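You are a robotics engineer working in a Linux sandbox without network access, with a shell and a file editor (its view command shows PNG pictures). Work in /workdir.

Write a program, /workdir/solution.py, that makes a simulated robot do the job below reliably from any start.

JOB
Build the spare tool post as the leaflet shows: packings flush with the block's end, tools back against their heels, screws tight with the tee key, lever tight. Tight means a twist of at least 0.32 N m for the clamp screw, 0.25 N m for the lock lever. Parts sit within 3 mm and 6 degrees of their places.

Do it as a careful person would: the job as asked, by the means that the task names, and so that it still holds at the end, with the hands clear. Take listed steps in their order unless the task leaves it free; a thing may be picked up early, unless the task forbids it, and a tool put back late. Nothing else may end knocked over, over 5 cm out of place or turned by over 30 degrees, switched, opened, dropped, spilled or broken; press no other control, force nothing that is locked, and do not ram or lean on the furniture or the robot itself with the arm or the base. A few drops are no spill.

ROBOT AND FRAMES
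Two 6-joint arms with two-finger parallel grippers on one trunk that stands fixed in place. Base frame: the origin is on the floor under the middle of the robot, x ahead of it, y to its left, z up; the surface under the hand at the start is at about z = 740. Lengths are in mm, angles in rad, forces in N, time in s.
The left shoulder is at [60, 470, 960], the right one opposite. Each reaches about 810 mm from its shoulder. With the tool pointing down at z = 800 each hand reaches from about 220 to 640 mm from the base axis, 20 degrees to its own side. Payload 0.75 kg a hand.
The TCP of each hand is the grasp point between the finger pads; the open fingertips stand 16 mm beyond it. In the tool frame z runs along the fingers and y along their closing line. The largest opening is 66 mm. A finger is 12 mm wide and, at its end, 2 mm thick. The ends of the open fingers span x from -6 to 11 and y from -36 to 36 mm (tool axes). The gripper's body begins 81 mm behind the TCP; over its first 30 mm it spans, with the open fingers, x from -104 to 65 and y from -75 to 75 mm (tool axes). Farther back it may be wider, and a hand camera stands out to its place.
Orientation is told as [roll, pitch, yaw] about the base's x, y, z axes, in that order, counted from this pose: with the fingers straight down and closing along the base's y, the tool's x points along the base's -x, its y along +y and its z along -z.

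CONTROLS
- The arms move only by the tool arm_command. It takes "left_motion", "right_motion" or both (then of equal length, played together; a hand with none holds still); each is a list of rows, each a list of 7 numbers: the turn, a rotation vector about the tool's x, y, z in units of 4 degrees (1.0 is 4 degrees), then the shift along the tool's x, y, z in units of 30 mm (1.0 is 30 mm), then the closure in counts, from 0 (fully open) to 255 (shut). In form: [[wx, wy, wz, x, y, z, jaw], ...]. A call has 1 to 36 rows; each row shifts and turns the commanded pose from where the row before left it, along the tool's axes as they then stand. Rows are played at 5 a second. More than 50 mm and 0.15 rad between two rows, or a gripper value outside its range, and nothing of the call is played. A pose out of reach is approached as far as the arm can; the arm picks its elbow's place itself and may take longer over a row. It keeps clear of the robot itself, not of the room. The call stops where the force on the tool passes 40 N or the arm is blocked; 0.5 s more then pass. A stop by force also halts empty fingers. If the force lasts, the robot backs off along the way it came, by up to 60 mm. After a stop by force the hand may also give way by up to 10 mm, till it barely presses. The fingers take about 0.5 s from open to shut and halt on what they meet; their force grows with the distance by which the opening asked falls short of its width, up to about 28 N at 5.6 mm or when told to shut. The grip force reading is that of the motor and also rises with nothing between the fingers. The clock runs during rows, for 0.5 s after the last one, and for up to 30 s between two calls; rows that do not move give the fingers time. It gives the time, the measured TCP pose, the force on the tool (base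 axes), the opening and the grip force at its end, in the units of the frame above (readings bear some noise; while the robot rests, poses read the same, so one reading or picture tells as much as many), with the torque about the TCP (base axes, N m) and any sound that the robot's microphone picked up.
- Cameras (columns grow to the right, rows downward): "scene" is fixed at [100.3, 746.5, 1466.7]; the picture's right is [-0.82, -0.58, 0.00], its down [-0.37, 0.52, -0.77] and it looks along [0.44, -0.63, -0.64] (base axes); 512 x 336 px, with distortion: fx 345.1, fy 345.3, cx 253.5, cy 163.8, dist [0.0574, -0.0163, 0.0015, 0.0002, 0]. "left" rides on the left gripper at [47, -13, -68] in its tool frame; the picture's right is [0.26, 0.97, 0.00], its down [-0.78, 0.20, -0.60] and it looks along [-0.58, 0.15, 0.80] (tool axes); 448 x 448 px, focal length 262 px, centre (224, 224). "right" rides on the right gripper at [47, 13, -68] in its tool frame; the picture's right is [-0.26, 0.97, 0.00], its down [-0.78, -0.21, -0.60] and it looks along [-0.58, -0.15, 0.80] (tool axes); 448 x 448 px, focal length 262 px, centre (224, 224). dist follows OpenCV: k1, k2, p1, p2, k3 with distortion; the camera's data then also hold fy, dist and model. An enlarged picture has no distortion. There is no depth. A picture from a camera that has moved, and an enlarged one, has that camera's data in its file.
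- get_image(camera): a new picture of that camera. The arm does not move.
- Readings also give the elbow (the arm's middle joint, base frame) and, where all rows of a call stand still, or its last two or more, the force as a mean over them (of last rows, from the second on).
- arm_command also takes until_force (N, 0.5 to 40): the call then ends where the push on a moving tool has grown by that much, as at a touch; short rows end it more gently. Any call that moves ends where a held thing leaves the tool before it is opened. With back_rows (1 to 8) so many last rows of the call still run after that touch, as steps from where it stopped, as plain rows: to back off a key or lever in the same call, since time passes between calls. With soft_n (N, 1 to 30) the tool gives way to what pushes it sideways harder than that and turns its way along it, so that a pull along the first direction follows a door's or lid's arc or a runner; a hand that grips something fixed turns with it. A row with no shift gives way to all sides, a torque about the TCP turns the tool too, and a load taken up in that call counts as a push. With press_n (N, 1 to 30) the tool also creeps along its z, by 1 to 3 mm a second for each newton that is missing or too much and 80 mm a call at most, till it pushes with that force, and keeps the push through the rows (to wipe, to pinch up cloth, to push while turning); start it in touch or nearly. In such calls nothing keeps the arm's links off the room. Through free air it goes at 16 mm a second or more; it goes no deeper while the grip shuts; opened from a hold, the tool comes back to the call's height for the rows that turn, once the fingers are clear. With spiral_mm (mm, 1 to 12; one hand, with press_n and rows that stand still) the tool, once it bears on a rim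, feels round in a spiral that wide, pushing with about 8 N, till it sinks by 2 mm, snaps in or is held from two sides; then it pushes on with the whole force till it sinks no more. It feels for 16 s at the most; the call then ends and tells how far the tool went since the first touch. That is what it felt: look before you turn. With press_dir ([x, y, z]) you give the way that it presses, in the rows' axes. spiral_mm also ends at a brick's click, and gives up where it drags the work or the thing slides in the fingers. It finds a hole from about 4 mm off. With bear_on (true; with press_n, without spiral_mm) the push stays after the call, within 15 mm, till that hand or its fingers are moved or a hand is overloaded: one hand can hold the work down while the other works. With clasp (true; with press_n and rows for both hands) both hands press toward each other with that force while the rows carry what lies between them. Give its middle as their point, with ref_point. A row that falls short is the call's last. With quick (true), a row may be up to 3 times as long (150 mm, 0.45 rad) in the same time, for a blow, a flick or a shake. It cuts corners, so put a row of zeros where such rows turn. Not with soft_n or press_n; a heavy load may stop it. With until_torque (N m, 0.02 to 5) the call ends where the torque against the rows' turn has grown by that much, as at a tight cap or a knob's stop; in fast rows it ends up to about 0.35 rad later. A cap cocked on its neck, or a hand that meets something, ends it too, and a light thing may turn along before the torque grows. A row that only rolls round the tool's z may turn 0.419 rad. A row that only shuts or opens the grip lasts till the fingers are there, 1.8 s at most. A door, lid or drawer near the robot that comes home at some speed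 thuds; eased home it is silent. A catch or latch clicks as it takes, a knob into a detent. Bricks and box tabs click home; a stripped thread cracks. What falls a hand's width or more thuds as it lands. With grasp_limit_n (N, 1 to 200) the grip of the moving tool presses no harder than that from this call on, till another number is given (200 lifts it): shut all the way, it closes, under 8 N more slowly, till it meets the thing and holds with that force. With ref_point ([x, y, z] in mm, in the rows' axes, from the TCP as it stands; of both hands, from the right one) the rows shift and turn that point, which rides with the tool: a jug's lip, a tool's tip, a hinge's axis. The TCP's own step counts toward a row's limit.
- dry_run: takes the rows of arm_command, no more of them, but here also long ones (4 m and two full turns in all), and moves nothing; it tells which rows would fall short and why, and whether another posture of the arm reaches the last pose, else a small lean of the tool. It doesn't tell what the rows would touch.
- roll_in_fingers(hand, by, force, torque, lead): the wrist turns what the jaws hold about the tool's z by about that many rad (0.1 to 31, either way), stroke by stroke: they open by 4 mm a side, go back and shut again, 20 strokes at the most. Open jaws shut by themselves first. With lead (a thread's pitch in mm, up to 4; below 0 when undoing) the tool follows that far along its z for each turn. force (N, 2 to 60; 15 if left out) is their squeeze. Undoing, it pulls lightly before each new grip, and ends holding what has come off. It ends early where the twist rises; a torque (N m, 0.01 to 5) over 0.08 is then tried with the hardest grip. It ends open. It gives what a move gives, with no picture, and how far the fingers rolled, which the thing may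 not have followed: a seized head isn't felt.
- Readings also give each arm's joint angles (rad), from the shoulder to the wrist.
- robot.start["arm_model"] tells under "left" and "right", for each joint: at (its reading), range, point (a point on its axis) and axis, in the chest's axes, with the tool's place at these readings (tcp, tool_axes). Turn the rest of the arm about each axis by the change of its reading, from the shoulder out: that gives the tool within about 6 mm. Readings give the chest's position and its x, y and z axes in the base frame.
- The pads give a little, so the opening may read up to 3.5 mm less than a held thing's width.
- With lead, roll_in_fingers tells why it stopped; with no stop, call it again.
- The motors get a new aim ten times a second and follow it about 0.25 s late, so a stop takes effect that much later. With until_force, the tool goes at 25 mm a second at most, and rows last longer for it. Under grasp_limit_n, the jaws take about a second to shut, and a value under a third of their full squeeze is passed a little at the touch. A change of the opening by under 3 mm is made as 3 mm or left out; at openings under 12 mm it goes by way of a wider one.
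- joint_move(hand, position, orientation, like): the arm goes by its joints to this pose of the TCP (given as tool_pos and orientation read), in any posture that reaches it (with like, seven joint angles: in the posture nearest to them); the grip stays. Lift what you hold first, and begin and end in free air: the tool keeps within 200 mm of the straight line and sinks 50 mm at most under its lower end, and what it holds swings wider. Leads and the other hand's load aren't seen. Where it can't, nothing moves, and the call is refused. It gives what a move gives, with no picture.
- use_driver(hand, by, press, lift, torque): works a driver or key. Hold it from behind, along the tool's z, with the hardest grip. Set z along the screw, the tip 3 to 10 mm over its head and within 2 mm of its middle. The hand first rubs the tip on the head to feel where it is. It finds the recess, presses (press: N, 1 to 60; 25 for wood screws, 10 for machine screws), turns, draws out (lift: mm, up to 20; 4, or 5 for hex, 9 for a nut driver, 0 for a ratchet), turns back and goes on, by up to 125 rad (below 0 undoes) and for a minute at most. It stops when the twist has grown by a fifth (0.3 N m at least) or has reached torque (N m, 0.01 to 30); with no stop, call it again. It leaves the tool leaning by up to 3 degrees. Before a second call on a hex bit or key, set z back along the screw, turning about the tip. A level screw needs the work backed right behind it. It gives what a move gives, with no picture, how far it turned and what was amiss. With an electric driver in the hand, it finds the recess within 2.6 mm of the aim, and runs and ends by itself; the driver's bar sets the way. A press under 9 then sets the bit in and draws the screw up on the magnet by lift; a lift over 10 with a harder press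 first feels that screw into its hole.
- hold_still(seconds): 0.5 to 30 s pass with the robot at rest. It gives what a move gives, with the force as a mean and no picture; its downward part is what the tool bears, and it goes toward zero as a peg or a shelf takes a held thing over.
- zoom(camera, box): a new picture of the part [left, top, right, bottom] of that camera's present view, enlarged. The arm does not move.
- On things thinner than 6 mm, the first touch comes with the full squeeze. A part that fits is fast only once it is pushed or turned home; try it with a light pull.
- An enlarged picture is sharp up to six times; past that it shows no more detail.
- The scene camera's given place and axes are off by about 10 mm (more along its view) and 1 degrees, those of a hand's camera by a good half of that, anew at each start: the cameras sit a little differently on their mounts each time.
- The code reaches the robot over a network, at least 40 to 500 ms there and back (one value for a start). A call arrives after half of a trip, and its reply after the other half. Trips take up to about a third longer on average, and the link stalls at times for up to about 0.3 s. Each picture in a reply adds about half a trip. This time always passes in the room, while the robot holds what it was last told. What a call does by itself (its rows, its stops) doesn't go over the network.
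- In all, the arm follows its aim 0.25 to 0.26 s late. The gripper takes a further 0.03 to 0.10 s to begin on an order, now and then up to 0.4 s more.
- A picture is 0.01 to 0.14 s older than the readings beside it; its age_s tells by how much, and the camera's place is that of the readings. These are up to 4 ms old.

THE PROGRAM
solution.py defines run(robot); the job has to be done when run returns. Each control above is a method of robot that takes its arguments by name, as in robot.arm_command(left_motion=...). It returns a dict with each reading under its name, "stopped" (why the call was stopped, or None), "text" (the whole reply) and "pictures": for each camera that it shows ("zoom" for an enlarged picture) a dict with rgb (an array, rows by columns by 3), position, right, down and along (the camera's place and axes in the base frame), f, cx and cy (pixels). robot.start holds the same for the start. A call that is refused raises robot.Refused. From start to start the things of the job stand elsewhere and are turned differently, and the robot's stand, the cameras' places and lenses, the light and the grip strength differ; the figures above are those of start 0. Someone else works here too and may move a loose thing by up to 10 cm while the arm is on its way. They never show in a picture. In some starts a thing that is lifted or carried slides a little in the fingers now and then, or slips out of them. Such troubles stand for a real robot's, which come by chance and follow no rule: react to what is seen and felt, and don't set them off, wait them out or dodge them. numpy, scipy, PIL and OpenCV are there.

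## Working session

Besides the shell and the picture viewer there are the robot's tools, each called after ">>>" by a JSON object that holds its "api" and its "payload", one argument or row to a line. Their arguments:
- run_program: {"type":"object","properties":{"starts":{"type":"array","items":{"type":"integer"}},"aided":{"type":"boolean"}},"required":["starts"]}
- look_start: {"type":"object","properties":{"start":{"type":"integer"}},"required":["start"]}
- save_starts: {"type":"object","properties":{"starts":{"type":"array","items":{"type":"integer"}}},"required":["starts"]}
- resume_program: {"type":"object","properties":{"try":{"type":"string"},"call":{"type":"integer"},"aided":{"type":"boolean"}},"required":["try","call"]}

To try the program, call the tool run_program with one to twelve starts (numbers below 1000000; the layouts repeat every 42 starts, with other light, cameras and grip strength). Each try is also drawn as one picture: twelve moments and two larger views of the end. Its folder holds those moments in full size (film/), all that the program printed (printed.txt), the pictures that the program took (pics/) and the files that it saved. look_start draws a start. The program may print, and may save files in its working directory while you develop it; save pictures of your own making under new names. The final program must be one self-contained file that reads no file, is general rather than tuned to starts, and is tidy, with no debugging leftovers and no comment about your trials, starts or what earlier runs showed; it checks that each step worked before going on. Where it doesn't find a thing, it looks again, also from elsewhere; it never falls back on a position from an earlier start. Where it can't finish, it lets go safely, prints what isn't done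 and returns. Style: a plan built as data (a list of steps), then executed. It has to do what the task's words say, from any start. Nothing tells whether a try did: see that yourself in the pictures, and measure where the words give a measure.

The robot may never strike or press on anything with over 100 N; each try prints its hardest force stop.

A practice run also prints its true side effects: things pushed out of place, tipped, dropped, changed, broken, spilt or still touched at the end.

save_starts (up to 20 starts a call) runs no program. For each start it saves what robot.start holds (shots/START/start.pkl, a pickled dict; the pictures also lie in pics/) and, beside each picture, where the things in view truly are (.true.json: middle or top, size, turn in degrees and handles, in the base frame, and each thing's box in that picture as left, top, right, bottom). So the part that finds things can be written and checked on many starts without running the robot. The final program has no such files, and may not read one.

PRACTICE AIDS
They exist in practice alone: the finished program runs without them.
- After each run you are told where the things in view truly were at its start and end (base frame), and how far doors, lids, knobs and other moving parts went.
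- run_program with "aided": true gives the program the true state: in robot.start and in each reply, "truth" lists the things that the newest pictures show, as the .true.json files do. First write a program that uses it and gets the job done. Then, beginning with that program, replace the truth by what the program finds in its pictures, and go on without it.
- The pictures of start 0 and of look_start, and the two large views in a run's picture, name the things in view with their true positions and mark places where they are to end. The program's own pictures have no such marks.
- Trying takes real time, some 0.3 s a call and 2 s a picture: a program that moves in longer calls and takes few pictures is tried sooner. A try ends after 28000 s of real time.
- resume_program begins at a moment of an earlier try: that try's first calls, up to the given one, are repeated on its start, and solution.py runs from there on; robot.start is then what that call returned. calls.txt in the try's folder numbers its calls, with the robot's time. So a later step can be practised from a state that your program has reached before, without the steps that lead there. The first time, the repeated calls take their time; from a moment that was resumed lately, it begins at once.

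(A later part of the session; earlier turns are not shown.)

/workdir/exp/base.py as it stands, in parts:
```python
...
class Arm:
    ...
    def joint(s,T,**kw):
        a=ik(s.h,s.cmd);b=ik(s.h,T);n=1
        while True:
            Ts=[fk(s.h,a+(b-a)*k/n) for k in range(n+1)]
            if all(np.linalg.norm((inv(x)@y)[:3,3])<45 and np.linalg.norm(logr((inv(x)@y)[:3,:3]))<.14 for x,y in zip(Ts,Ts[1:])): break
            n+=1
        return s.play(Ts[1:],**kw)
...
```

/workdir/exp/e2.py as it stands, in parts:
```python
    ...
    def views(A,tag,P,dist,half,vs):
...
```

```bash
cd /workdir; cat > src/1_math.py <<'E'
"""Builds the spare tool post as its leaflet shows.

The hand cameras find every thing by fitting a model of its edges to the pictures.  The bolted
slide serves as the gauge that the arms are calibrated on.  Poses are 4 x 4 matrices in the base
frame, lengths are in mm and angles in rad.
"""
import functools
import itertools
from dataclasses import dataclass, field

import cv2
import numpy as np
from scipy.optimize import least_squares
from scipy.spatial import ConvexHull
from scipy.spatial.transform import Rotation

DEG = np.pi / 180
TABLE = 740.0
X, Y, Z = np.eye(3)


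class Trouble(Exception):
    """A step did not go as planned."""


# ---------------------------------------------------------------- rigid motions

def at(x=0.0, y=0.0, z=0.0):
    return np.array([[1, 0, 0, x], [0, 1, 0, y], [0, 0, 1, z], [0, 0, 0, 1.0]])


def rx(a):
    c, s = np.cos(a), np.sin(a)
    return np.array([[1, 0, 0, 0], [0, c, -s, 0], [0, s, c, 0], [0, 0, 0, 1]])


def ry(a):
    c, s = np.cos(a), np.sin(a)
    return np.array([[c, 0, s, 0], [0, 1, 0, 0], [-s, 0, c, 0], [0, 0, 0, 1]])


def rz(a):
    c, s = np.cos(a), np.sin(a)
    return np.array([[c, -s, 0, 0], [s, c, 0, 0], [0, 0, 1, 0], [0, 0, 0, 1]])


def pose(axes, place=(0, 0, 0)):
    T = at(*place)
    T[:3, :3] = axes[:3, :3]
    return T


def twist(step):
    """The pose given by a rotation vector followed by a shift."""
    return pose(cv2.Rodrigues(np.array(step[:3], float))[0], step[3:])


def inv(T):
    return pose(T.T, -T[:3, 3] @ T[:3, :3])


def apply(T, points):
    return np.asarray(points, float) @ T[:3, :3].T + T[:3, 3]


def length(v):
    return np.linalg.norm(v, axis=-1)


def unit(v):
    return v / (length(v)[..., None] + 1e-12)


def wrap(a, period=2 * np.pi):
    return (a + period / 2) % period - period / 2


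def heading(v):
    return np.arctan2(v[1], v[0])


def lean(T):
    """The angle between a pose's z and the vertical."""
    return np.arccos(np.clip(T[2, 2], -1, 1))


def gap(A, B):
    """The rotation vector and the shift, in base axes, that take pose B to pose A."""
    R = A[:3, :3] @ B[:3, :3].T
    v, c = np.array([R[2, 1] - R[1, 2], R[0, 2] - R[2, 0], R[1, 0] - R[0, 1]]) / 2, (R.trace() - 1) / 2
    v = unit(v) * np.arctan2(length(v), c) if c > -0.99 else Rotation.from_matrix(R).as_rotvec()
    return np.concatenate([v, A[:3, 3] - B[:3, 3]])


def nudge(T, step):
    """Turns a pose about its own origin and shifts it, both in base axes."""
    return pose(twist(step) @ T, T[:3, 3] + step[3:])


def about(point, T):
    """The turn T, made about a point."""
    return at(*point) @ T @ at(*-np.asarray(point, float))


def along(z, place=(0, 0, 0)):
    """A pose whose z points along the given direction."""
    z = unit(np.asarray(z, float))
    x = unit(np.cross(Y if abs(z[1]) < 0.9 else X, z))
    return pose(np.stack([x, np.cross(z, x), z], 1), place)


def between(A, B, step=15.0, turn=0.1):
    """Poses on the straight way from A (left out) to B."""
    d = gap(B, A)
    n = int(max(length(d[3:]) / step, length(d[:3]) / turn)) + 1
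    return [nudge(A, d * k / n) for k in range(1, n + 1)]


def belief(degrees, mm, axes=np.eye(4)):
    """The information matrix of a pose known to within these spreads along the given axes."""
    spread = np.concatenate([DEG * np.ones(3) * degrees, np.ones(3) * mm])
    R = np.kron(np.eye(2), axes[:3, :3])
    return R @ np.diag(spread ** -2.0) @ R.T

E
cat > src/2_vision.py <<'E'

# ---------------------------------------------------------------- models and how they are fitted to pictures

class Shape:
    """A union of convex solids, with the edges that a camera sees on them."""

    def __init__(self):
        self.solids, self.lines, self.rims, self.rods, self.sampled = [], [], [], [], {}

    def hull(self, corners, paint='grey'):
        self.solids.append((ConvexHull(corners), paint))
        return self

    def line(self, *corners):
        self.lines += [np.array(pair, float) for pair in zip(corners, corners[1:])]
        return self

    def rim(self, centre, radius, normal=Z):
        self.rims.append((along(normal, centre), radius))
        return self

    def box(self, low, high, paint='grey', edges='xyz'):
        corners = np.array(list(itertools.product(*zip(low, high))), float)
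        for a, b in itertools.combinations(corners, 2):
            if (a != b).sum() == 1 and 'xyz'[(a != b).argmax()] in edges:
                self.line(a, b)
        return self.hull(corners, paint)

    def rod(self, start, end, radius, paint='grey', rims=(0, 1)):
        T, height = along(np.subtract(end, start), start), length(np.subtract(end, start))
        self.rods.append((T, height, radius))
        self.rims += [(T @ at(z=k * height), radius) for k in rims]
        return self.hull(np.concatenate([apply(T @ at(z=z), radius * circle(16)) for z in (0, height)]), paint)

    @functools.cached_property
    def planes(self):
        faces = [np.unique(hull.equations.round(6), axis=0) for hull, _ in self.solids]
        return np.concatenate(faces), np.cumsum([0] + [len(f) for f in faces[:-1]])

    @functools.cached_property
    def corners(self):
        return np.concatenate([hull.points[hull.vertices] for hull, _ in self.solids])

    @functools.cached_property
    def middle(self):
        return (self.corners.min(0) + self.corners.max(0)) / 2

    @functools.cached_property
    def radius(self):
        return length(self.corners - self.middle).max()

    @functools.cached_property
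    def skin(self):
        """Points all over the surface, and the paint of each."""
        points, paints, step = [], [], np.clip(self.radius / 12, 2, 5)
        for hull, paint in self.solids:
            found = []
            for triangle in hull.points[hull.simplices]:
                n = int(2 * length(triangle - triangle[[1, 2, 0]]).max() / step) + 1
                i, j = np.triu_indices(n + 1)
                found.append(np.stack([i, j - i, n - j], 1) @ triangle / n)
            found = np.concatenate(found)
            points.append(found[np.unique(np.floor(found / step + 0.01), axis=0, return_index=True)[1]])
            paints += [paint] * len(points[-1])
        return np.concatenate(points), np.array(paints)

    def distance(self, points):
        """How far each point is outside the shape (less than the true distance near corners)."""
        planes, firsts = self.planes
        return np.maximum.reduceat(points @ planes[:, :3].T + planes[:, 3], firsts, 1).min(1)

    def hides(self, eye, points, inset=0.25):
        planes, firsts = self.planes
        near = points @ planes[:, :3].T + planes[:, 3] + inset
        fall = near - (planes[:, :3] @ eye + planes[:, 3] + inset)
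        cut = near / np.where(abs(fall) < 1e-9, 1e-9, fall)
        enter = np.maximum.reduceat(np.where(fall > -1e-9, cut, 0), firsts, 1)
        leave = np.minimum.reduceat(np.where(fall > -1e-9, 1, cut), firsts, 1)
        return (np.maximum(enter, 0) < np.minimum(leave, 1)).any(1)

    def edges(self, eye, step):
        """Points on the edges that the shape itself leaves in sight, and the edges' directions."""
        step = 1.4 ** round(np.log(step) / np.log(1.4))
        if step not in self.sampled:
            pieces = [sample_line(a, b, step) for a, b in self.lines]
            for T, radius in self.rims:
                ring = circle(max(8, int(2 * np.pi * radius / step)))
                pieces.append((apply(T, radius * ring), np.cross(Z, ring) @ T[:3, :3].T))
            self.sampled[step] = [tuple(np.concatenate(part) for part in zip(*pieces))]
        pieces = list(self.sampled[step])
        for T, height, radius in self.rods:
            e = apply(inv(T), eye)
            for side in (-1, 1):
                foot = T @ rz(heading(e) + side * np.arccos(min(1, radius / length(e[:2]))))
                pieces.append(sample_line(*apply(foot, [[radius, 0, 0], [radius, 0, height]]), step))
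        points, directions = (np.concatenate(part) for part in zip(*pieces))
        seen = ~self.hides(eye, points) if self.solids else np.ones(len(points), bool)
        return points[seen], directions[seen]


def circle(n):
    a = np.arange(n) * 2 * np.pi / n
    return np.stack([np.cos(a), np.sin(a), 0 * a], 1)


def sample_line(a, b, step):
    n = max(1, int(length(b - a) / step))
    return a + np.outer((np.arange(n) + 0.5) / n, b - a), np.tile(unit(b - a), (n, 1))


def edge_strength(across, lengthwise):
    g = np.maximum(across - 1.5 * lengthwise, 0) ** 2
    return g / (g + 0.025 ** 2)


class View:
    """A picture with the pose of its camera, and the (shape, pose) pairs that may block its sight."""

    def __init__(self, picture, camera, blockers=()):
        self.rgb, self.f, self.camera, self.blockers = picture['rgb'], picture['f'], camera, list(blockers)
        self.centre = np.array([picture['cx'], picture['cy']]) - 0.5
        smooth = cv2.GaussianBlur(self.rgb.astype(np.float32), (0, 0), 1.0)
        level = cv2.GaussianBlur(smooth.mean(2), (0, 0), 5)[..., None] + 14
        self.gx, self.gy = (cv2.Sobel(smooth, cv2.CV_32F, *d, scale=1 / 8) / level for d in ((1, 0), (0, 1)))

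    def pixels(self, points):
        P = apply(inv(self.camera), points)
        return self.centre + self.f * P[..., :2] / np.maximum(P[..., 2:], 1)

    def ground(self, pixels, height):
        """Where the rays through these pixels meet a level plane."""
        flat = (np.asarray(pixels, float) - self.centre) / self.f
        rays = flat @ self.camera[:3, :2].T + self.camera[:3, 2]
        return self.camera[:3, 3] + rays * (height - self.camera[2, 3]) / np.minimum(rays[..., 2:], -0.05)

    def sees(self, points):
        u, eye = self.pixels(points), self.camera[:3, 3]
        seen = ((u > 2) & (u < len(self.rgb) - 3)).all(1) & ((points - eye) @ self.camera[:3, 2] > 15)
        for shape, T in self.blockers:
            rays, middle = points[seen] - eye, apply(T, shape.middle) - eye
            if (length(np.cross(unit(rays), middle)) < shape.radius).any():
                seen[seen] = ~shape.hides(apply(inv(T), eye), apply(inv(T), points[seen]))
        return seen

    def outline(self, shape, T, spacing=7):
        """The points of a shape's edges in sight, their pixels and the edges' normals there."""
        eye = apply(inv(T), self.camera[:3, 3])
        points, directions = shape.edges(eye, max(0.5, spacing * length(eye) / self.f))
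        points = apply(T, points)
        seen = self.sees(points)
        points, directions = points[seen], directions[seen] @ T[:3, :3].T
        u = self.pixels(points)
        return points, u, unit(self.pixels(points + 0.01 * directions) - u)[:, ::-1] * [1, -1]

    def crossings(self, u, normals, reach):
        """The picture's edges met along each normal: how far away they are and how clear."""
        steps, tangents = np.arange(-reach, reach + 1), normals[:, ::-1] * [1, -1]
        gx = gy = 0
        for aside in (-1.5, 0, 1.5):
            where = ((u + aside * tangents)[:, None] + steps[:, None] * normals[:, None]).astype(np.float32)
            gx, gy = (s + cv2.remap(g, where, None, cv2.INTER_LINEAR) / 3 for s, g in ((gx, self.gx), (gy, self.gy)))
        across, lengthwise = (length(gx * d[:, None, :1] + gy * d[:, None, 1:]) for d in (normals, tangents))
        a, b, c = across[:, :-2], across[:, 1:-1], across[:, 2:]
        offsets = steps[1:-1] + np.clip((a - c) / np.minimum(2 * (a - 2 * b + c), -1e-9), -0.5, 0.5)
        return offsets, np.where((b >= a) & (b > c), edge_strength(b, lengthwise[:, 1:-1]), 0)

    @functools.cached_property
    def edge_maps(self):
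        """For eight directions, how near each pixel is to an edge with that normal."""
        maps = []
        for c, s, _ in circle(16)[:8]:
            g = edge_strength(length(self.gx * c + self.gy * s), length(self.gy * c - self.gx * s))
            maps.append(cv2.GaussianBlur(cv2.dilate(g.astype(np.float32), np.ones((3, 3))), (0, 0), 1.5))
        return np.array(maps)

    def best_shift(self, shape, T, reach):
        """The shift in pixels that lays a shape's edges best on the picture's, and how well."""
        points, u, normals = self.outline(shape, T, 8)
        maps = np.pad(self.edge_maps, ((0, 0), (reach, reach), (reach, reach)))
        total = np.zeros((reach + 1, reach + 1))
        for (a, b), k in zip(u.round().astype(int), np.round(heading(normals.T) * 8 / np.pi).astype(int) % 8):
            total += maps[k, b:b + 2 * reach + 1:2, a:a + 2 * reach + 1:2]
        return np.array(np.unravel_index(total.argmax(), total.shape))[::-1] * 2 - reach, total.max() / (len(u) + 5)

    def slid(self, shape, T, reach, level=False):
        """A pose moved across the picture, or on its level, to where its edges fit best."""
        middle = apply(T, shape.middle if shape.solids else np.zeros(3))
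        shift, _ = self.best_shift(shape, T, reach)
        if level:
            return at(*self.ground(self.pixels(middle) + shift, middle[2]) - middle) @ T
        return at(*self.camera[:3, :2] @ shift * apply(inv(self.camera), middle)[2] / self.f) @ T


@dataclass
class Fit:
    pose: np.ndarray
    information: np.ndarray
    score: float
    points: int


def refine(shape, start, prior, views, widths=(8, 5, 3, 2, 1.3, 1), pivot=None):
    """Fits a shape's edges to the views.  The prior tells how well start is known, about the pivot."""
    to_pivot = np.eye(4) if pivot is None else at(*apply(inv(start), pivot))
    first = T = start @ to_pivot
    for width in widths:
        rows, offsets, strengths = [], [], []
        for view in views:
            points, u, normals = view.outline(shape, T @ inv(to_pivot))
            if len(points) < 3:
                continue
            P = apply(inv(view.camera), points)
            pull = view.f / P[:, 2:] * np.c_[normals, -(normals * P[:, :2]).sum(1) / P[:, 2]] @ view.camera[:3, :3].T
            rows.append(np.c_[np.cross(points - T[:3, 3], pull), pull])
            for store, found in zip((offsets, strengths), view.crossings(u, normals, int(3 * width + 2))):
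                store.append(found)
        if sum(map(len, rows)) < 8:
            return Fit(start, np.zeros((6, 6)), 0.0, 0)
        J, offsets, strengths = (np.concatenate(part) for part in (rows, offsets, strengths))
        step, so_far = np.zeros(6), gap(T, first)
        for _ in range(4):
            votes = strengths * np.exp(-0.5 * ((offsets - (J @ step)[:, None]) / width) ** 2)
            total = votes.sum(1)
            weights = total / (total + 0.25) / (2 * width) ** 2
            information = J.T @ (J * weights[:, None])
            wanted = (votes * offsets).sum(1) / (total + 1e-9)
            step = np.linalg.solve(information + prior, J.T @ (weights * wanted) - prior @ so_far)
        T = nudge(T, step)
    score = (strengths * np.exp(-0.5 * ((offsets - (J @ step)[:, None]) / 1.5) ** 2)).max(1).mean()
    return Fit(T @ inv(to_pivot), information, score, len(J))

E
cat > src/3_parts.py <<'E'

# ---------------------------------------------------------------- the things of the job

STUD_TOP = 96.7
SLIDE_HEIGHT = 53.6
PIN = np.array([-19.0, 0, 0])
SCREW_HOLES = [np.array([x, y, 42.0]) for x in (14.1, -14.1) for y in (21.3, -21.3)]


def slide_shape():
    s = Shape().box((-36, -108, -25), (36, 42, 0)).box((-29, -116.3, -46.1), (29, 47.4, -25))
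    s.box((-62.2, -130.4, -SLIDE_HEIGHT), (62.2, 62.2, -46.1), 'plate')
    s.rod((0, 0, 0), (0, 0, STUD_TOP - 0.8), 4.76, rims=[0]).rim((0, 0, STUD_TOP), 4)
    s.rod(PIN, PIN + 14 * Z, 3, rims=[0]).rim(PIN + 15 * Z, 2.3)
    s.rod((0, -118.8, -13), (0, -130.8, -13), 17).rod((0, -130.8, -13), (0, -140, -13), 24.4)
    for x, y in itertools.product((-50.3, 50.3), (50.4, -118.8)):
        s.rod((x, y, -46.1), (x, y, -40.6), 6.2, 'dark')
    return s.hull(list(itertools.product((-22, 22), (-140, -166), (-35, 9))))


def block_shape():
    s = Shape().box((-28, -26, 0), (28, 26, 9.7)).box((-28, -26, 31.3), (28, 26, 42))
    s.box((-28, -14.5, 9.7), (28, 14.5, 31.3), edges='xz').rim((0, 0, 42), 10.3)
    for hole in SCREW_HOLES:
        s.rim(hole, 4.7)
    return s


def tool_shape():
    s = Shape().box((-48, -6, 0), (-17.5, 6, 12), 'green').box((-17.5, -6, 0), (35.4, 6, 12), 'dark', 'x')
    s.line((35.4, 6, 12), (48, 5.8, 12), (35.4, -3, 12))
    return s.hull([(35.4, y, z) for y in (-4, 6) for z in (0, 12)] + [(48, 5.8, 12)])


def lever_shape():
    s = Shape().rod((0, 0, 0), (0, 0, 27.6), 15, 'dark').rim((0, 0, 18.2), 15).rim((0, 0, 0), 6.5)
    s.hull(np.concatenate([15 * circle(16) + 27.6 * Z, 10.5 * circle(16) + 30.9 * Z]), 'dark').rim(30.9 * Z, 10.5)
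    return s.rod((10, 0, 21.5), (66.8, 0, 41), 4.4, 'dark', rims=[])


def screw_block_shape():
    s = Shape().box((-85, -22, 0), (85, 22, 22), 'wood')
    for x in (-66, -22, 22, 66):
        s.rim((x, 0, 22), 4.5)
    return s


SHAPES = {
    'slide': slide_shape(),
    'sleeve': Shape().rod((0, 0, 0), (0, 0, 48), 9, 'bronze').rim(48 * Z, 6.24),
    'ring': Shape().rod((0, 0, 0), (0, 0, 8), 27).rim(8 * Z, 10.3).rim(PIN + 8 * Z, 4.9),
    'block': block_shape(),
    'packing': Shape().box((-39, -6, 0), (39, 6, 5), 'brass').box((-39, -6, 5), (-32, 6, 17), 'brass'),
    'tool': tool_shape(),
    'screw': Shape().rod(22 * Z, 30 * Z, 6.5, 'dark').rod((0, 0, 0), 22 * Z, 3.9, 'dark', rims=[0]).rim(30 * Z, 3.5),
    'collar': Shape().rod((0, 0, 0), (0, 0, 28), 12).rim(28 * Z, 6.4),
    'washer': Shape().rod((0, 0, 0), (0, 0, 5), 14, 'brass').rim(5 * Z, 6.4),
    'lever': lever_shape(),
    'key': Shape().box((-36, -7, 93), (36, 7, 106), 'red').rod((0, 0, 0), 93 * Z, 3.2, rims=[]),
    'key block': Shape().box((-28, -28, 0), (28, 28, 34), 'wood').rim(34 * Z, 4.5),
    'peg': Shape().box((-22, -22, 0), (22, 22, 11.7), 'wood').rod(11.7 * Z, 20 * Z, 8, 'wood', rims=[]),
    'screw block': screw_block_shape(),
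    'rest': (Shape().box((-42, -22, 0), (42, -12.4, 14)).box((-42, 12.4, 0), (42, 22, 14))
             .box((-42, -12.4, 0), (42, 12.4, 5.4))),
}


# ---------------------------------------------------------------- the gripper, in its tool frame

TIP = np.array([2.9, 0, 16.0])
FINGER = [[(8, 0, 16), (-2.1, 0, 16), (7.5, 2.2, 16), (-2.1, 2.2, 16),
           (17, 4.9, -30), (-18.5, 4.5, -30), (17, 21.8, -30), (-18.5, 21.8, -30)],
          [(17, 4.9, -30), (-18.5, 4.5, -30), (17, 21.8, -30), (-18.5, 21.8, -30)]
          + list(itertools.product((29, -25), (6, 24), (-45, -55)))
          + list(itertools.product((17, -22), (6, 26), [-81]))]
FINGER_EDGES = [[(16.53, 4.95, -30), (7.98, 0, 16), (-2.11, 0, 16), (-23.67, 5.88, -45)],
                [(7.51, 2.18, 16), (16.96, 21.79, -30)],
                [(8.27, 4.95, -35), (1.26, 1.98, -1.43), (-13.58, 5.88, -45)]]
BODY = [((-28, -75, -116), (28, 75, -81)), ((-30, -30, -215), (30, 30, -116)),
        ((-104, -28, -175), (-28, 28, -98)), ((28, -27, -92), (66, 27, -62))]
OPEN = 66.0


def both_fingers(corners, opening):
    return [(np.array(corners) + opening / 2 * Y) * [1, side, 1] for side in (-1, 1)]


@functools.lru_cache(None)
def finger_shape(opening):
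    s = Shape()
    for piece in FINGER:
        for corners in both_fingers(piece, opening):
            s.hull(corners)
    return s


@functools.lru_cache(None)
def gripper_shape(opening):
    s = Shape()
    s.solids += finger_shape(opening).solids
    for low, high in BODY:
        s.box(low, high)
    return s


def finger_outline(opening):
    s = Shape()
    for edge in FINGER_EDGES:
        for corners in both_fingers(edge, opening):
            s.line(*corners)
    return s


def tool_axes(azimuth, tilt=0.0, roll=0.0):
    """The fingers point down, then tilt so that they point toward the azimuth; the camera is behind them."""
    return rz(azimuth) @ ry(np.pi - tilt) @ rz(roll)

E
cat > src/4_arm.py <<'E'

# ---------------------------------------------------------------- the arms

SIDES = {'left': -1, 'right': 1}
RANGES = np.array([[-3.0, 3.0], [-1.7, 1.15], [0.64, 2.9], [-2.9, 2.9], [0.2, 2.1], [-2.95, 2.95]])
READING_OFFSETS = np.array([0, -1.4, 0.9, 0, -0.2, 0]) / 1000
DROOP = np.array([0, 54, 16, 40, 40, 0]) / 1e6
FRICTION = np.array([2, 10.5, 6.5, 3, 4, 2.5]) / 1000


def shoulder(side):
    return np.array([60, -470 * SIDES[side], 960.0])


def links(side, q):
    s = SIDES[side]
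    steps = [at(*shoulder(side)) @ rz(s * q[0]), ry(q[1]), at(60, 0, 300) @ ry(q[2]),
             at(z=300) @ rz(s * q[3]), ry(q[4]), rz(s * q[5]) @ at(z=200)]
    return np.array(list(itertools.accumulate(steps, np.matmul)))


def forward(side, q):
    return links(side, q)[-1]


def jacobian(side, q, point=(0, 0, 0)):
    """How the tool turns, and a point of the tool frame moves, with each joint."""
    L = links(side, q)
    axes = np.where(np.array([1, 0, 0, 1, 0, 1])[:, None], SIDES[side] * L[:, :3, 2], L[:, :3, 1])
    return np.concatenate([axes.T, np.cross(axes, apply(L[-1], point) - L[:, :3, 3]).T])


def inverse(side, T):
    """The joint angles of a tool pose; one that is too far gives a straight elbow."""
    s, wrist = SIDES[side], T[:3, 3] - 200 * T[:3, 2] - shoulder(side)
    upper, crook = np.hypot(60, 300), np.arctan2(60, 300)
    bend = np.arccos(np.clip((wrist @ wrist - upper ** 2 - 300 ** 2) / (600 * upper), -1, 1))
    lift = np.arctan2(length(wrist[:2]), wrist[2]) - np.arctan2(300 * np.sin(bend), upper + 300 * np.cos(bend))
    M = (rz(heading(wrist)) @ ry(lift + bend)).T @ T
    return np.array([s * heading(wrist), lift - crook, bend + crook, s * np.arctan2(M[1, 2], M[0, 2]),
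                     np.arccos(np.clip(M[2, 2], -1, 1)), s * np.arctan2(M[2, 1], -M[2, 0])])


def leeway(q):
    """How far the joints are from the ends of their ranges."""
    return min((q - RANGES[:, 0]).min(), (RANGES[:, 1] - q).min())


def leverage(side, q):
    """The lever of the hand's weight about each joint."""
    return jacobian(side, q, (0, 0, -100))[5]


def camera_pose(picture):
    axes = np.stack([picture['right'], picture['down'], picture['along']], 1)
    return pose(Rotation.from_matrix(axes).as_matrix(), picture['position'])


class Arm:
    """One arm.  It leads each joint's command by that joint's droop and friction."""

    def __init__(self, robot, side):
        self.robot, self.side = robot, side
        self.errors = np.zeros(14)
        self.lead, self.band = np.zeros(6), np.zeros(6)
        self.jaw, self.held, self.command = 0.0, None, None
        self.read(robot.start)
        self.stated_lens = inv(forward(side, self.q)) @ camera_pose(robot.start['pictures'][side])
        self.lens, self.pictures = self.stated_lens, 0

    def read(self, reply):
        side, self.reply = self.side, reply
        told = pose(Rotation.from_euler('xyz', reply[side + '_orientation']).as_matrix() @ ry(np.pi)[:3, :3],
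                    reply[side + '_tool_pos'])
        q = np.delete(reply[side + '_joint angles'], 2) + READING_OFFSETS
        J, trust = jacobian(side, q), belief(0.06, 0.12)
        self.q = q + np.linalg.solve(J.T @ trust @ J + np.eye(6) / 0.0007 ** 2, J.T @ trust @ gap(told, forward(side, q)))
        self.opening = reply[side + '_opening']

    def true_pose(self, q, errors=None):
        """Where the fingers truly are at these readings: joint offsets, sag, and the fingers' seat."""
        e = self.errors if errors is None else errors
        sag = np.array([0, e[6], e[7], 0, 0, 0]) * leverage(self.side, q) / 500
        return forward(self.side, q + e[:6] + sag) @ twist(e[8:])

    @property
    def pose(self):
        return self.true_pose(self.q)

    def joints(self, T):
        """The readings at which the fingers truly are at T."""
        q = inverse(self.side, T @ inv(twist(self.errors[8:]))) - self.errors[:6]
        return q - np.array([0, *self.errors[6:8], 0, 0, 0]) * leverage(self.side, q) / 500

    def leeway(self, T):
        return leeway(inverse(self.side, T) - self.errors[:6])

    def azimuth(self, point):
        return heading(np.subtract(point[:2], shoulder(self.side)[:2]))

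    def aim(self, q, directions):
        """The command that holds the joints at q while they turn in these directions."""
        droop = DROOP * leverage(self.side, q)
        return q + droop + self.lead + directions * (FRICTION + 0.42 * abs(droop) + self.band)

    def play(self, poses, **options):
        """Sends the commanded poses as rows; tells whether they were all played."""
        rows, last = [], self.command
        for T in poses:
            for piece in between(last, T, 48, 0.145):
                d = gap(inv(last) @ piece, np.eye(4))
                rows.append([*d[:3] / (4 * DEG), *d[3:] / 30, self.jaw])
                last = piece
        self.command = last
        for k in range(0, len(rows), 36):
            self.read(self.robot.arm_command(**{self.side + '_motion': rows[k:k + 36]}, **options))
            if self.reply['stopped']:
                self.command = forward(self.side, self.aim(self.q, 0))
                return False
        return True

    def follow(self, path, free=True):
        """Runs through joint readings and rests in the middle of the friction's band, where nothing creeps."""
        path = np.array([self.q, *path])
        directions = np.clip(np.diff(path, axis=0) / 0.0004, -1, 1)
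        aims = [self.aim(path[0], directions[0])] + [self.aim(q, d) for q, d in zip(path[1:], directions)]
        if not self.play([forward(self.side, q) for q in aims + aims[-1:] * 2 + [self.aim(path[-1], 0)]]):
            raise Trouble(f'the {self.side} arm was stopped: {self.reply["stopped"]}')
        if free:
            short = np.clip(path[-1] - self.q, -0.012, 0.012)
            self.lead += 0.6 * short * abs(directions[-1])
            self.band = np.clip(self.band + 0.15 * short * directions[-1], -0.003, 0.004)

    def glide(self, *poses, step=15.0, turn=0.1, free=True):
        """Straight lines through true poses."""
        way = [T for A, B in zip([self.pose, *poses], poses) for T in between(A, B, step, turn)]
        self.follow([self.joints(T) for T in way], free)

    def settle(self, T, point=TIP, sideways=0.35, height=1.0):
        """Small corrections, with as few of the large joints as will do, until a tool point is in place."""
        for _ in range(5):
            error = gap(T @ at(*point), self.pose @ at(*point))
            if length(error[3:5]) < sideways and abs(error[5]) < height and length(error[:3]) < 0.8 * DEG:
                break
            J, trust = jacobian(self.side, self.q, point), belief(0.4, (sideways / 2, sideways / 2, height / 2))
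            choices = []
            for moving in itertools.product((0, 1), repeat=3):
                K = J * [*moving, 1, 1, 1]
                step = np.linalg.solve(K.T @ trust @ K + np.eye(6) / 0.02 ** 2, K.T @ trust @ error)
                left = error - K @ step
                choices.append((left @ trust @ left + 3 * sum(moving), step))
            self.follow([self.q + min(choices, key=lambda c: c[0])[1]])

    def set_jaw(self, opening):
        """Takes effect with the next move."""
        self.jaw = float(np.clip(255 * (1 - opening / OPEN), 0, 255))

    def grip(self, opening, **options):
        self.set_jaw(opening)
        self.play([self.command] * 2, **options)

    def wake(self, T):
        """Sets the commanded pose anew, by a move of the joints through free air."""
        q = self.joints(T)
        self.command = forward(self.side, q)
        angles = Rotation.from_matrix((self.command @ ry(np.pi))[:3, :3]).as_euler('xyz')
        self.read(self.robot.joint_move(hand=self.side, position=self.command[:3, 3], orientation=angles,
                                        like=np.insert(q, 2, 0)))

    def looking(self, point, distance, azimuth, tilt, roll=0.0, pixel=(0, -0.3)):
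        """The tool pose that shows a point in the part of the picture that the fingers leave free."""
        camera = tool_axes(azimuth, tilt, roll) @ self.lens
        return pose(camera, point - distance * unit(camera[:3, :3] @ [*pixel, 1])) @ inv(self.lens)

    def view(self, points=None, margin=1.25):
        """A new picture, enlarged round the points if there are any."""
        box = None
        if points is not None:
            P = apply(inv(self.pose @ self.lens), points)
            u = np.clip(224 + 262.3 * P[:, :2] / np.maximum(P[:, 2:], 10), 0, 448)
            size = int(np.clip(margin * np.ptp(u, axis=0).max() + 8, 76, 448))
            corner = np.clip((u.min(0) + u.max(0) - size) / 2, 0, 448 - size).astype(int).tolist()
            box = corner + [c + size for c in corner] if size < 400 else None
        if box:
            picture = self.robot.zoom(camera=self.side, box=box)['pictures']['zoom']
        else:
            picture = self.robot.get_image(camera=self.side)['pictures'][self.side]
        view = View(picture, self.pose @ self.lens, [(finger_shape(round(self.opening)), self.pose)])
        view.arm, view.q = self, self.q.copy()
        return view

E
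```

```text
(no output)
```

```bash
cd /workdir; df -h . | tail -1; python - <<'E'
import re
p='src/3_parts.py';s=open(p).read()
s=s.replace("""Shape().box((-28, -26, 0), (28, 26, 9.7)).box((-28, -26, 31.3), (28, 26, 42))
    s.box((-28, -14.5, 9.7), (28, 14.5, 31.3), edges='xz')""","""Shape().box((-26, -28, 0), (26, 28, 9.7)).box((-26, -28, 31.3), (26, 28, 42))
    s.box((-26, -14.5, 9.7), (26, 14.5, 31.3), edges='xz')""")
open(p,'w').write(s)
p='src/4_arm.py';s=open(p).read()
s=s.replace("""        self.stated_lens = inv(forward(side, self.q)) @ camera_pose(robot.start['pictures'][side])
        self.lens, self.pictures = self.stated_lens, 0
""","""        self.lens = inv(forward(side, self.q)) @ camera_pose(robot.start['pictures'][side])
""")
open(p,'w').write(s)
E
cat > src/5_cell.py <<'E'

# ---------------------------------------------------------------- the work cell

@dataclass(eq=False)
class Thing:
    kind: str
    pose: np.ndarray
    fitted: bool = False
    in_hand: np.ndarray = field(default_factory=lambda: np.eye(4))

    @property
    def shape(self):
        return SHAPES[self.kind]

    @property
    def middle(self):
        return apply(self.pose, self.shape.middle)


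class Cell:
    """The two arms, and what is known of the things round them."""

    def __init__(self, robot):
        self.robot = robot
        self.arms = [Arm(robot, side) for side in SIDES]
        self.slide, self.things, self.sightings = None, [], []

    def other(self, arm):
        return self.arms[arm is self.arms[0]]

    def standing(self, *but):
        """All the things that are in no hand."""
        return [t for t in self.things if t not in but and all(t is not arm.held for arm in self.arms)]

    def obstacles(self, *but):
        return np.concatenate([apply(t.pose, t.shape.skin[0]) for t in self.standing(*but)] + [np.zeros((1, 3))])

    def view(self, arm, points=None, but=(), margin=1.25):
        """A picture from a hand, with everything but the given things as blockers."""
        view = arm.view(points, margin)
        other = self.other(arm)
        view.blockers.append((gripper_shape(round(other.opening)), other.pose))
        view.blockers += [(t.shape, t.pose) for t in self.standing(*but)]
        view.blockers += [(a.held.shape, a.pose @ a.held.in_hand) for a in self.arms if a.held and a.held not in but]
        return view

    # ---- moving about

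    def home(self, arm):
        return pose(tool_axes(0.15 * SIDES[arm.side]), shoulder(arm.side) + [300, 50 * SIDES[arm.side], 60])

    def apart(self, arm, q):
        """The distance between the hands and forearms, with this arm at the joint angles q."""
        other = self.other(arm)
        mine, theirs = (np.concatenate([np.linspace(a, b, 6) for a, b in zip(L[2:, :3, 3], L[3:, :3, 3])])
                        for L in (links(arm.side, q), links(other.side, other.q)))
        return length(mine[:, None] - theirs).min()

    def free_way(self, arm, goal):
        """Joint readings from here to the goal, over whatever stands in between."""
        points, opening = self.obstacles(), max(arm.opening, OPEN * (1 - arm.jaw / 255))

        def gap_at(q):
            T = arm.true_pose(q)
            load = room(arm.held.shape, T @ arm.held.in_hand, points) if arm.held else np.inf
            return min(load, room(gripper_shape(round(opening)), T, points))

        needs = [min(22, gap_at(q) - 2) for q in (arm.q, goal)]
        for rise in (0, 40, 80, 130, 190, 260):
            floor = min(forward(arm.side, q)[2, 3] for q in (arm.q, goal))
            tops = [q - np.eye(6)[1] * max(0, floor + rise - forward(arm.side, q)[2, 3]) / abs(leverage(arm.side, q)[1])
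                    for q in (arm.q, goal)]
            way = joint_line(arm.side, arm.q, *tops, goal)
            if all(gap_at(q) > min(22, needs[0] + 2 * k, needs[1] + 2 * (len(way) - 1 - k)) for k, q in enumerate(way)):
                return way
        raise Trouble(f'the {arm.side} arm has no free way')

    def travel(self, arm, T):
        way = self.free_way(arm, arm.joints(T))
        if min(self.apart(arm, q) for q in way) < 190:
            other = self.other(arm)
            other.follow(self.free_way(other, other.joints(self.home(other))))
        arm.follow(way)

    # ---- calibration

    def find_fingers(self, arm):
        """Measures where the camera sits from the fingers in its pictures."""
        arm.wake(pose(tool_axes(0.2 * SIDES[arm.side], 0.9), shoulder(arm.side) + [370, 110 * SIDES[arm.side], 140]))
        for _ in range(3):
            view = arm.view()
            view.camera, view.blockers, outline = arm.lens, [], finger_outline(arm.opening)
            starts = [view.slid(outline, at(*arm.lens[:3, 2] * depth), 40) for depth in range(-12, 13, 4)]
            fit = max((refine(outline, T, belief(0.5, 5), [view], pivot=arm.lens[:3, 3]) for T in starts),
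                      key=lambda f: f.score)
            if fit.score > 0.45:
                arm.lens = inv(fit.pose) @ arm.lens
                return
            arm.glide(arm.pose @ ry(-0.25))
        raise Trouble(f'the {arm.side} camera does not show its fingers')

    def find_slide(self, arm):
        """Looks for the green plate of the slide and returns the picture's best fit."""
        for x, y in ((480, 0), (480, 130), (480, -130), (600, 0), (380, 0)):
            T = arm.looking(np.array([x, y, TABLE]), 370, arm.azimuth((x, y)) / 2, 0.15)
            if arm.leeway(T) < 0:
                continue
            self.travel(arm, T)
            view, shape, fits = arm.view(), SHAPES['slide'], []
            for dx, dy in itertools.product((-70, 70), (-80, 20, 120)):
                start = view.slid(shape, at(x + dx, y + dy, TABLE + SLIDE_HEIGHT), 60, level=True)
                start = view.slid(shape, start, 16, level=True)
                fits.append(refine(shape, start, belief(4, 20), [view]))
            fit = max(fits, key=lambda f: f.score * min(f.points, 100))
            if fit.score > 0.55 and fit.points > 60:
                return view, fit
        raise Trouble('the slide is not found')

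    def note_slide(self, view, fit):
        """Adds a sighting of the slide, and solves for its place and the errors of both arms."""
        spread = np.linalg.inv(fit.information + belief(20, 100)) + np.linalg.inv(belief(0.05, 0.25))
        weight = np.linalg.cholesky(np.linalg.inv(spread)).T
        self.sightings.append((view.arm, view.q, view.arm.lens @ inv(view.camera) @ fit.pose, weight))
        spreads = np.array([1.5 * DEG] * 6 + [0.3 * DEG] * 2 + [0.25 * DEG] * 3 + [1.0] * 3)

        def residuals(x):
            errors = dict(zip(self.arms, x[4:].reshape(2, -1) * spreads))
            slide = at(x[0], x[1], TABLE + SLIDE_HEIGHT + x[2]) @ rz(x[3] * DEG)
            seen = [w @ gap(arm.true_pose(q, errors[arm]) @ T, slide) for arm, q, T, w in self.sightings]
            return np.concatenate(seen + [[x[2] / 0.3, x[3] / 10], x[4:]])

        x = np.concatenate([fit.pose[:2, 3], [0, 0]] + [arm.errors / spreads for arm in self.arms])
        x = least_squares(residuals, x, loss='soft_l1', f_scale=2.0, max_nfev=12).x
        for arm, errors in zip(self.arms, x[4:].reshape(2, -1) * spreads):
            arm.errors = errors
        if self.slide is None:
            self.slide = Thing('slide', np.eye(4), fitted=True)
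            self.things.append(self.slide)
        self.slide.pose = at(x[0], x[1], TABLE + SLIDE_HEIGHT + x[2]) @ rz(x[3] * DEG)

    def calibrate(self, arm):
        self.note_slide(*self.find_slide(arm))
        shape, centre = self.slide.shape, apply(self.slide.pose, (0, -20, 15))
        for swing, tilt, roll, distance in ((0, 10, 0, 270), (-35, 15, 0, 260), (0, 0, -50, 270), (0, 0, 50, 270),
                                            (40, 15, 0, 260), (25, 35, 0, 230), (0, 45, 0, 300), (-25, 35, 0, 230),
                                            (0, 20, 0, 210)):
            poses = [arm.looking(centre, distance, arm.azimuth(centre) + swing * DEG, (tilt + more) * DEG, roll * DEG)
                     for more in (0, 10, 20)]
            poses = [T for T in poses if arm.leeway(T) > 0.05 and T[2, 3] > TABLE + 150]
            if poses:
                self.travel(arm, poses[0])
                view = self.view(arm, but=[self.slide])
                start = view.slid(shape, self.slide.pose, 30)
                fit = refine(shape, start, belief(2, 8), [view])
                if fit.score > 0.5:
                    self.note_slide(view, fit)
        if sum(sighting[0] is arm for sighting in self.sightings) < 4:
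            raise Trouble(f'the {arm.side} arm could not be calibrated')
        self.travel(arm, self.home(arm))

    def survey(self, arm):
        """Pictures of this arm's half of the table."""
        views = []
        for x, y in ((300, 420), (480, 440), (660, 420), (660, 190), (480, 200), (300, 180), (330, 0)):
            spot = np.array([x, -y * SIDES[arm.side], TABLE])
            poses = [arm.looking(spot, 310, arm.azimuth(spot), tilt * DEG, pixel=(0, -0.42)) for tilt in (0, 10, 20, 30)]
            self.travel(arm, next(T for T in poses if arm.leeway(T) > 0.05))
            views.append(self.view(arm))
        self.travel(arm, self.home(arm))
        return views


def room(shape, T, points):
    """The gap that a shape at T leaves to the table and to the points."""
    corners = apply(T, shape.corners)
    near = ((points > corners.min(0) - 25) & (points < corners.max(0) + 25)).all(1)
    return shape.distance(apply(inv(T), points[near])).min(initial=min(25, corners[:, 2].min() - TABLE))


def joint_line(side, *corners):
    """Joint angles on straight lines between the corners, in steps that make a row."""
    way = []
    for a, b in zip(corners, corners[1:]):
        speed = jacobian(side, (a + b) / 2) @ (b - a)
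        n = int(np.ceil(max(length(speed[3:]) / 28, length(speed[:3]) / 0.11, abs(b - a).max() / 0.13)))
        way += [a + (b - a) * k / n for k in range(1, n + 1)]
    return way or [corners[-1]]

E
cat > src/dev.py <<'E'

import pickle,time,sys,os,traceback
np.set_printoptions(precision=2,suppress=True,linewidth=200)
class Dev: pass
D=Dev();D.views=[];D.tag='';D.calls=0;D.truth={};D.moves=[];D.t0=time.time();D.clock=0
class Spy:
    Refused=None
    def __init__(s,r): s.r=r;s.start=r.start;s.Refused=r.Refused
    def __getattr__(s,n):
        f=getattr(s.r,n)
        def g(**k):
            D.calls+=1;r=f(**k);D.last=r;D.clock=r.get('clock',D.clock)
            if r.get('stopped'): print('   !!',D.calls,n,r['stopped'])
            if 'sound' in r.get('text','').lower() or 'heard' in r.get('text','').lower(): print('   SOUND',D.calls,[l for l in r['text'].split('\n') if 'sound' in l.lower() or 'heard' in l.lower()])
            return r
        return g
_view=Arm.view
def _v(self,*a,**k):
    v=_view(self,*a,**k);v.log=dict(png=cv2.imencode('.png',v.rgb)[1],f=v.f,c=v.centre+.5,camera=v.camera.copy(),tag=D.tag,call=D.calls,side=self.side,q=self.q.copy(),pose=self.pose,opening=self.opening,truth=D.last.get('truth'),fits=[],lens=self.lens.copy());D.views.append(v.log);return v
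Arm.view=_v
_refine=refine
def kind_of(sh): return next((k for k,v in SHAPES.items() if v is sh),None)
def refine(shape,start,prior,views,*a,**k):
    f=_refine(shape,start,prior,views,*a,**k)
    for v in views:
        if hasattr(v,'log'): v.log['fits'].append((kind_of(shape),f.pose,f.score,f.points,start,v.camera.copy()))
    return f
def P(T): return f"[{T[0,3]:.1f} {T[1,3]:.1f} {T[2,3]:.1f} | "+' '.join(f'{a:.1f}' for a in Rotation.from_matrix(T[:3,:3]).as_euler('xyz',degrees=True))+']'
def G(A,B): g=gap(A,B);return f"(rot {g[:3]/DEG} mm {g[3:]})"
def say(*a): print(f'{D.calls:4d} {D.clock:5.0f}s',*a,flush=True)
def dump():
    pickle.dump(D.views,open('log.pkl','wb'));pickle.dump(D.moves,open('moves.pkl','wb'));say('real',round(time.time()-D.t0),'cpu',round(time.process_time()))
def state_of(c):
    T=c.things;ix=lambda t:None if t is None else T.index(t)
    return dict(things=[dict(t.__dict__) for t in T],arms=[{**{k:v for k,v in a.__dict__.items() if k not in('robot','reply','held')},'held':ix(a.held)} for a in c.arms],extra={k:v for k,v in c.__dict__.items() if k not in('robot','arms','slide','things','sightings','watch')})
def keep(c,name):
    pickle.dump(dict(state_of(c),call=D.calls),open(f'state_{name}.pkl','wb'));say('== kept',name)
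def restore(robot,s):
    c=Cell.__new__(Cell);c.robot=robot;c.things=[Thing(**t) for t in s['things']];c.slide=c.things[0];c.sightings=[];c.arms=[];c.__dict__.update(s['extra'])
    for a in s['arms']:
        A=Arm.__new__(Arm);A.__dict__.update(a);A.robot=robot;A.held=None if a['held'] is None else c.things[a['held']];c.arms.append(A)
    D.calls=s['call'];return c
def run(robot):
    robot=Spy(robot)
    try: experiment(robot)
    except Exception: traceback.print_exc(file=sys.stdout)
    dump()
E
cat > exp/x1.py <<'E'
def experiment(robot):
    c=Cell(robot)
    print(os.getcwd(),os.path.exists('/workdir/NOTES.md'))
    for a in c.arms:
        D.tag='fingers';l=a.lens;c.find_fingers(a);say(a.side,G(a.lens,l),max(f[2] for f in D.views[-1]['fits']));c.travel(a,c.home(a))
    for a in c.arms:
        D.tag='calib';c.calibrate(a);say(a.side,P(c.slide.pose),len(c.sightings))
    for a in c.arms: say(a.side,a.errors/np.r_[[DEG]*11,1,1,1],a.lead*1000,a.band*1000)
    R=np.array([gap(a.true_pose(q)@T,c.slide.pose) for a,q,T,w in c.sightings]);say('resid',R.std(0)/np.r_[[DEG]*3,1,1,1])
    for a in c.arms:
        D.tag='survey';c.survey(a)
    keep(c,'survey')
    rng=np.random.default_rng(0)
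    for a in c.arms:
        for k in range(4):
            p=apply(c.slide.pose,(0,0,150))+rng.normal(0,15,3)
            Ts=[pose(tool_axes(a.azimuth(p)+rng.normal(0,.15),t*DEG),p) for t in range(10,70,10)];T=next(T for T in Ts if a.leeway(T)>.15)
            c.travel(a,T);e1=gap(a.pose,T)[3:];n=D.calls;a.settle(T);e2=gap(a.pose@at(*TIP),T@at(*TIP))[3:];n=D.calls-n
            T=at(z=-25)@T;a.glide(T,step=6);e3=gap(a.pose,T)[3:]
            say(a.side,'travel',e1,'settle',n,e2,'down',e3,a.reply[a.side+'_contact_force'])
            a.glide(at(z=30)@T)
        c.travel(a,c.home(a))
E
cat > build.sh <<'E'
#!/bin/bash
cd /workdir
if [ "$1" = final ]; then cat src/[0-9]_*.py > solution.py; else cat src/[0-9]_*.py src/dev.py "$@" > solution.py; fi
python -c "import ast;ast.parse(open('solution.py').read())" && wc -l solution.py
E
chmod +x build.sh; ./build.sh exp/x1.py; python -c "
import time;t=time.time()
exec(open('solution.py').read())
for k,s in SHAPES.items(): print(k,len(s.skin[0]),len(s.planes[0]),end='; ')
print(time.time()-t)
q=np.array([.3,.4,1.2,.2,1,.3]);print(inverse('left',forward('left',q)),inverse('right',forward('right',q)))
print(jacobian('left',q,TIP)-np.stack([gap(forward('left',q+d)@at(*TIP),forward('left',q)@at(*TIP))*1e6 for d in np.eye(6)*1e-6],1))
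"
```

```text
/dev/vda        252G  1.6G   80G   2% /
919 solution.py
slide 5462 168; sleeve 908 18; ring 1120 18; block 1722 18; packing 246 12; tool 252 17; screw 340 36; collar 866 18; washer 402 18; lever 529 54; key 276 24; key block 992 6; peg 964 24; screw block 958 6; rest 800 18; 0.9636874198913574
[0.3 0.4 1.2 0.2 1.  0.3] [0.3 0.4 1.2 0.2 1.  0.3]
[[-0.  0.  0. -0.  0. -0.]
 [-0.  0.  0.  0.  0.  0.]
 [-0. -0.  0.  0. -0.  0.]
 [ 0.  0.  0. -0.  0. -0.]
 [-0. -0. -0. -0. -0. -0.]
 [ 0.  0. -0. -0. -0. -0.]]
```

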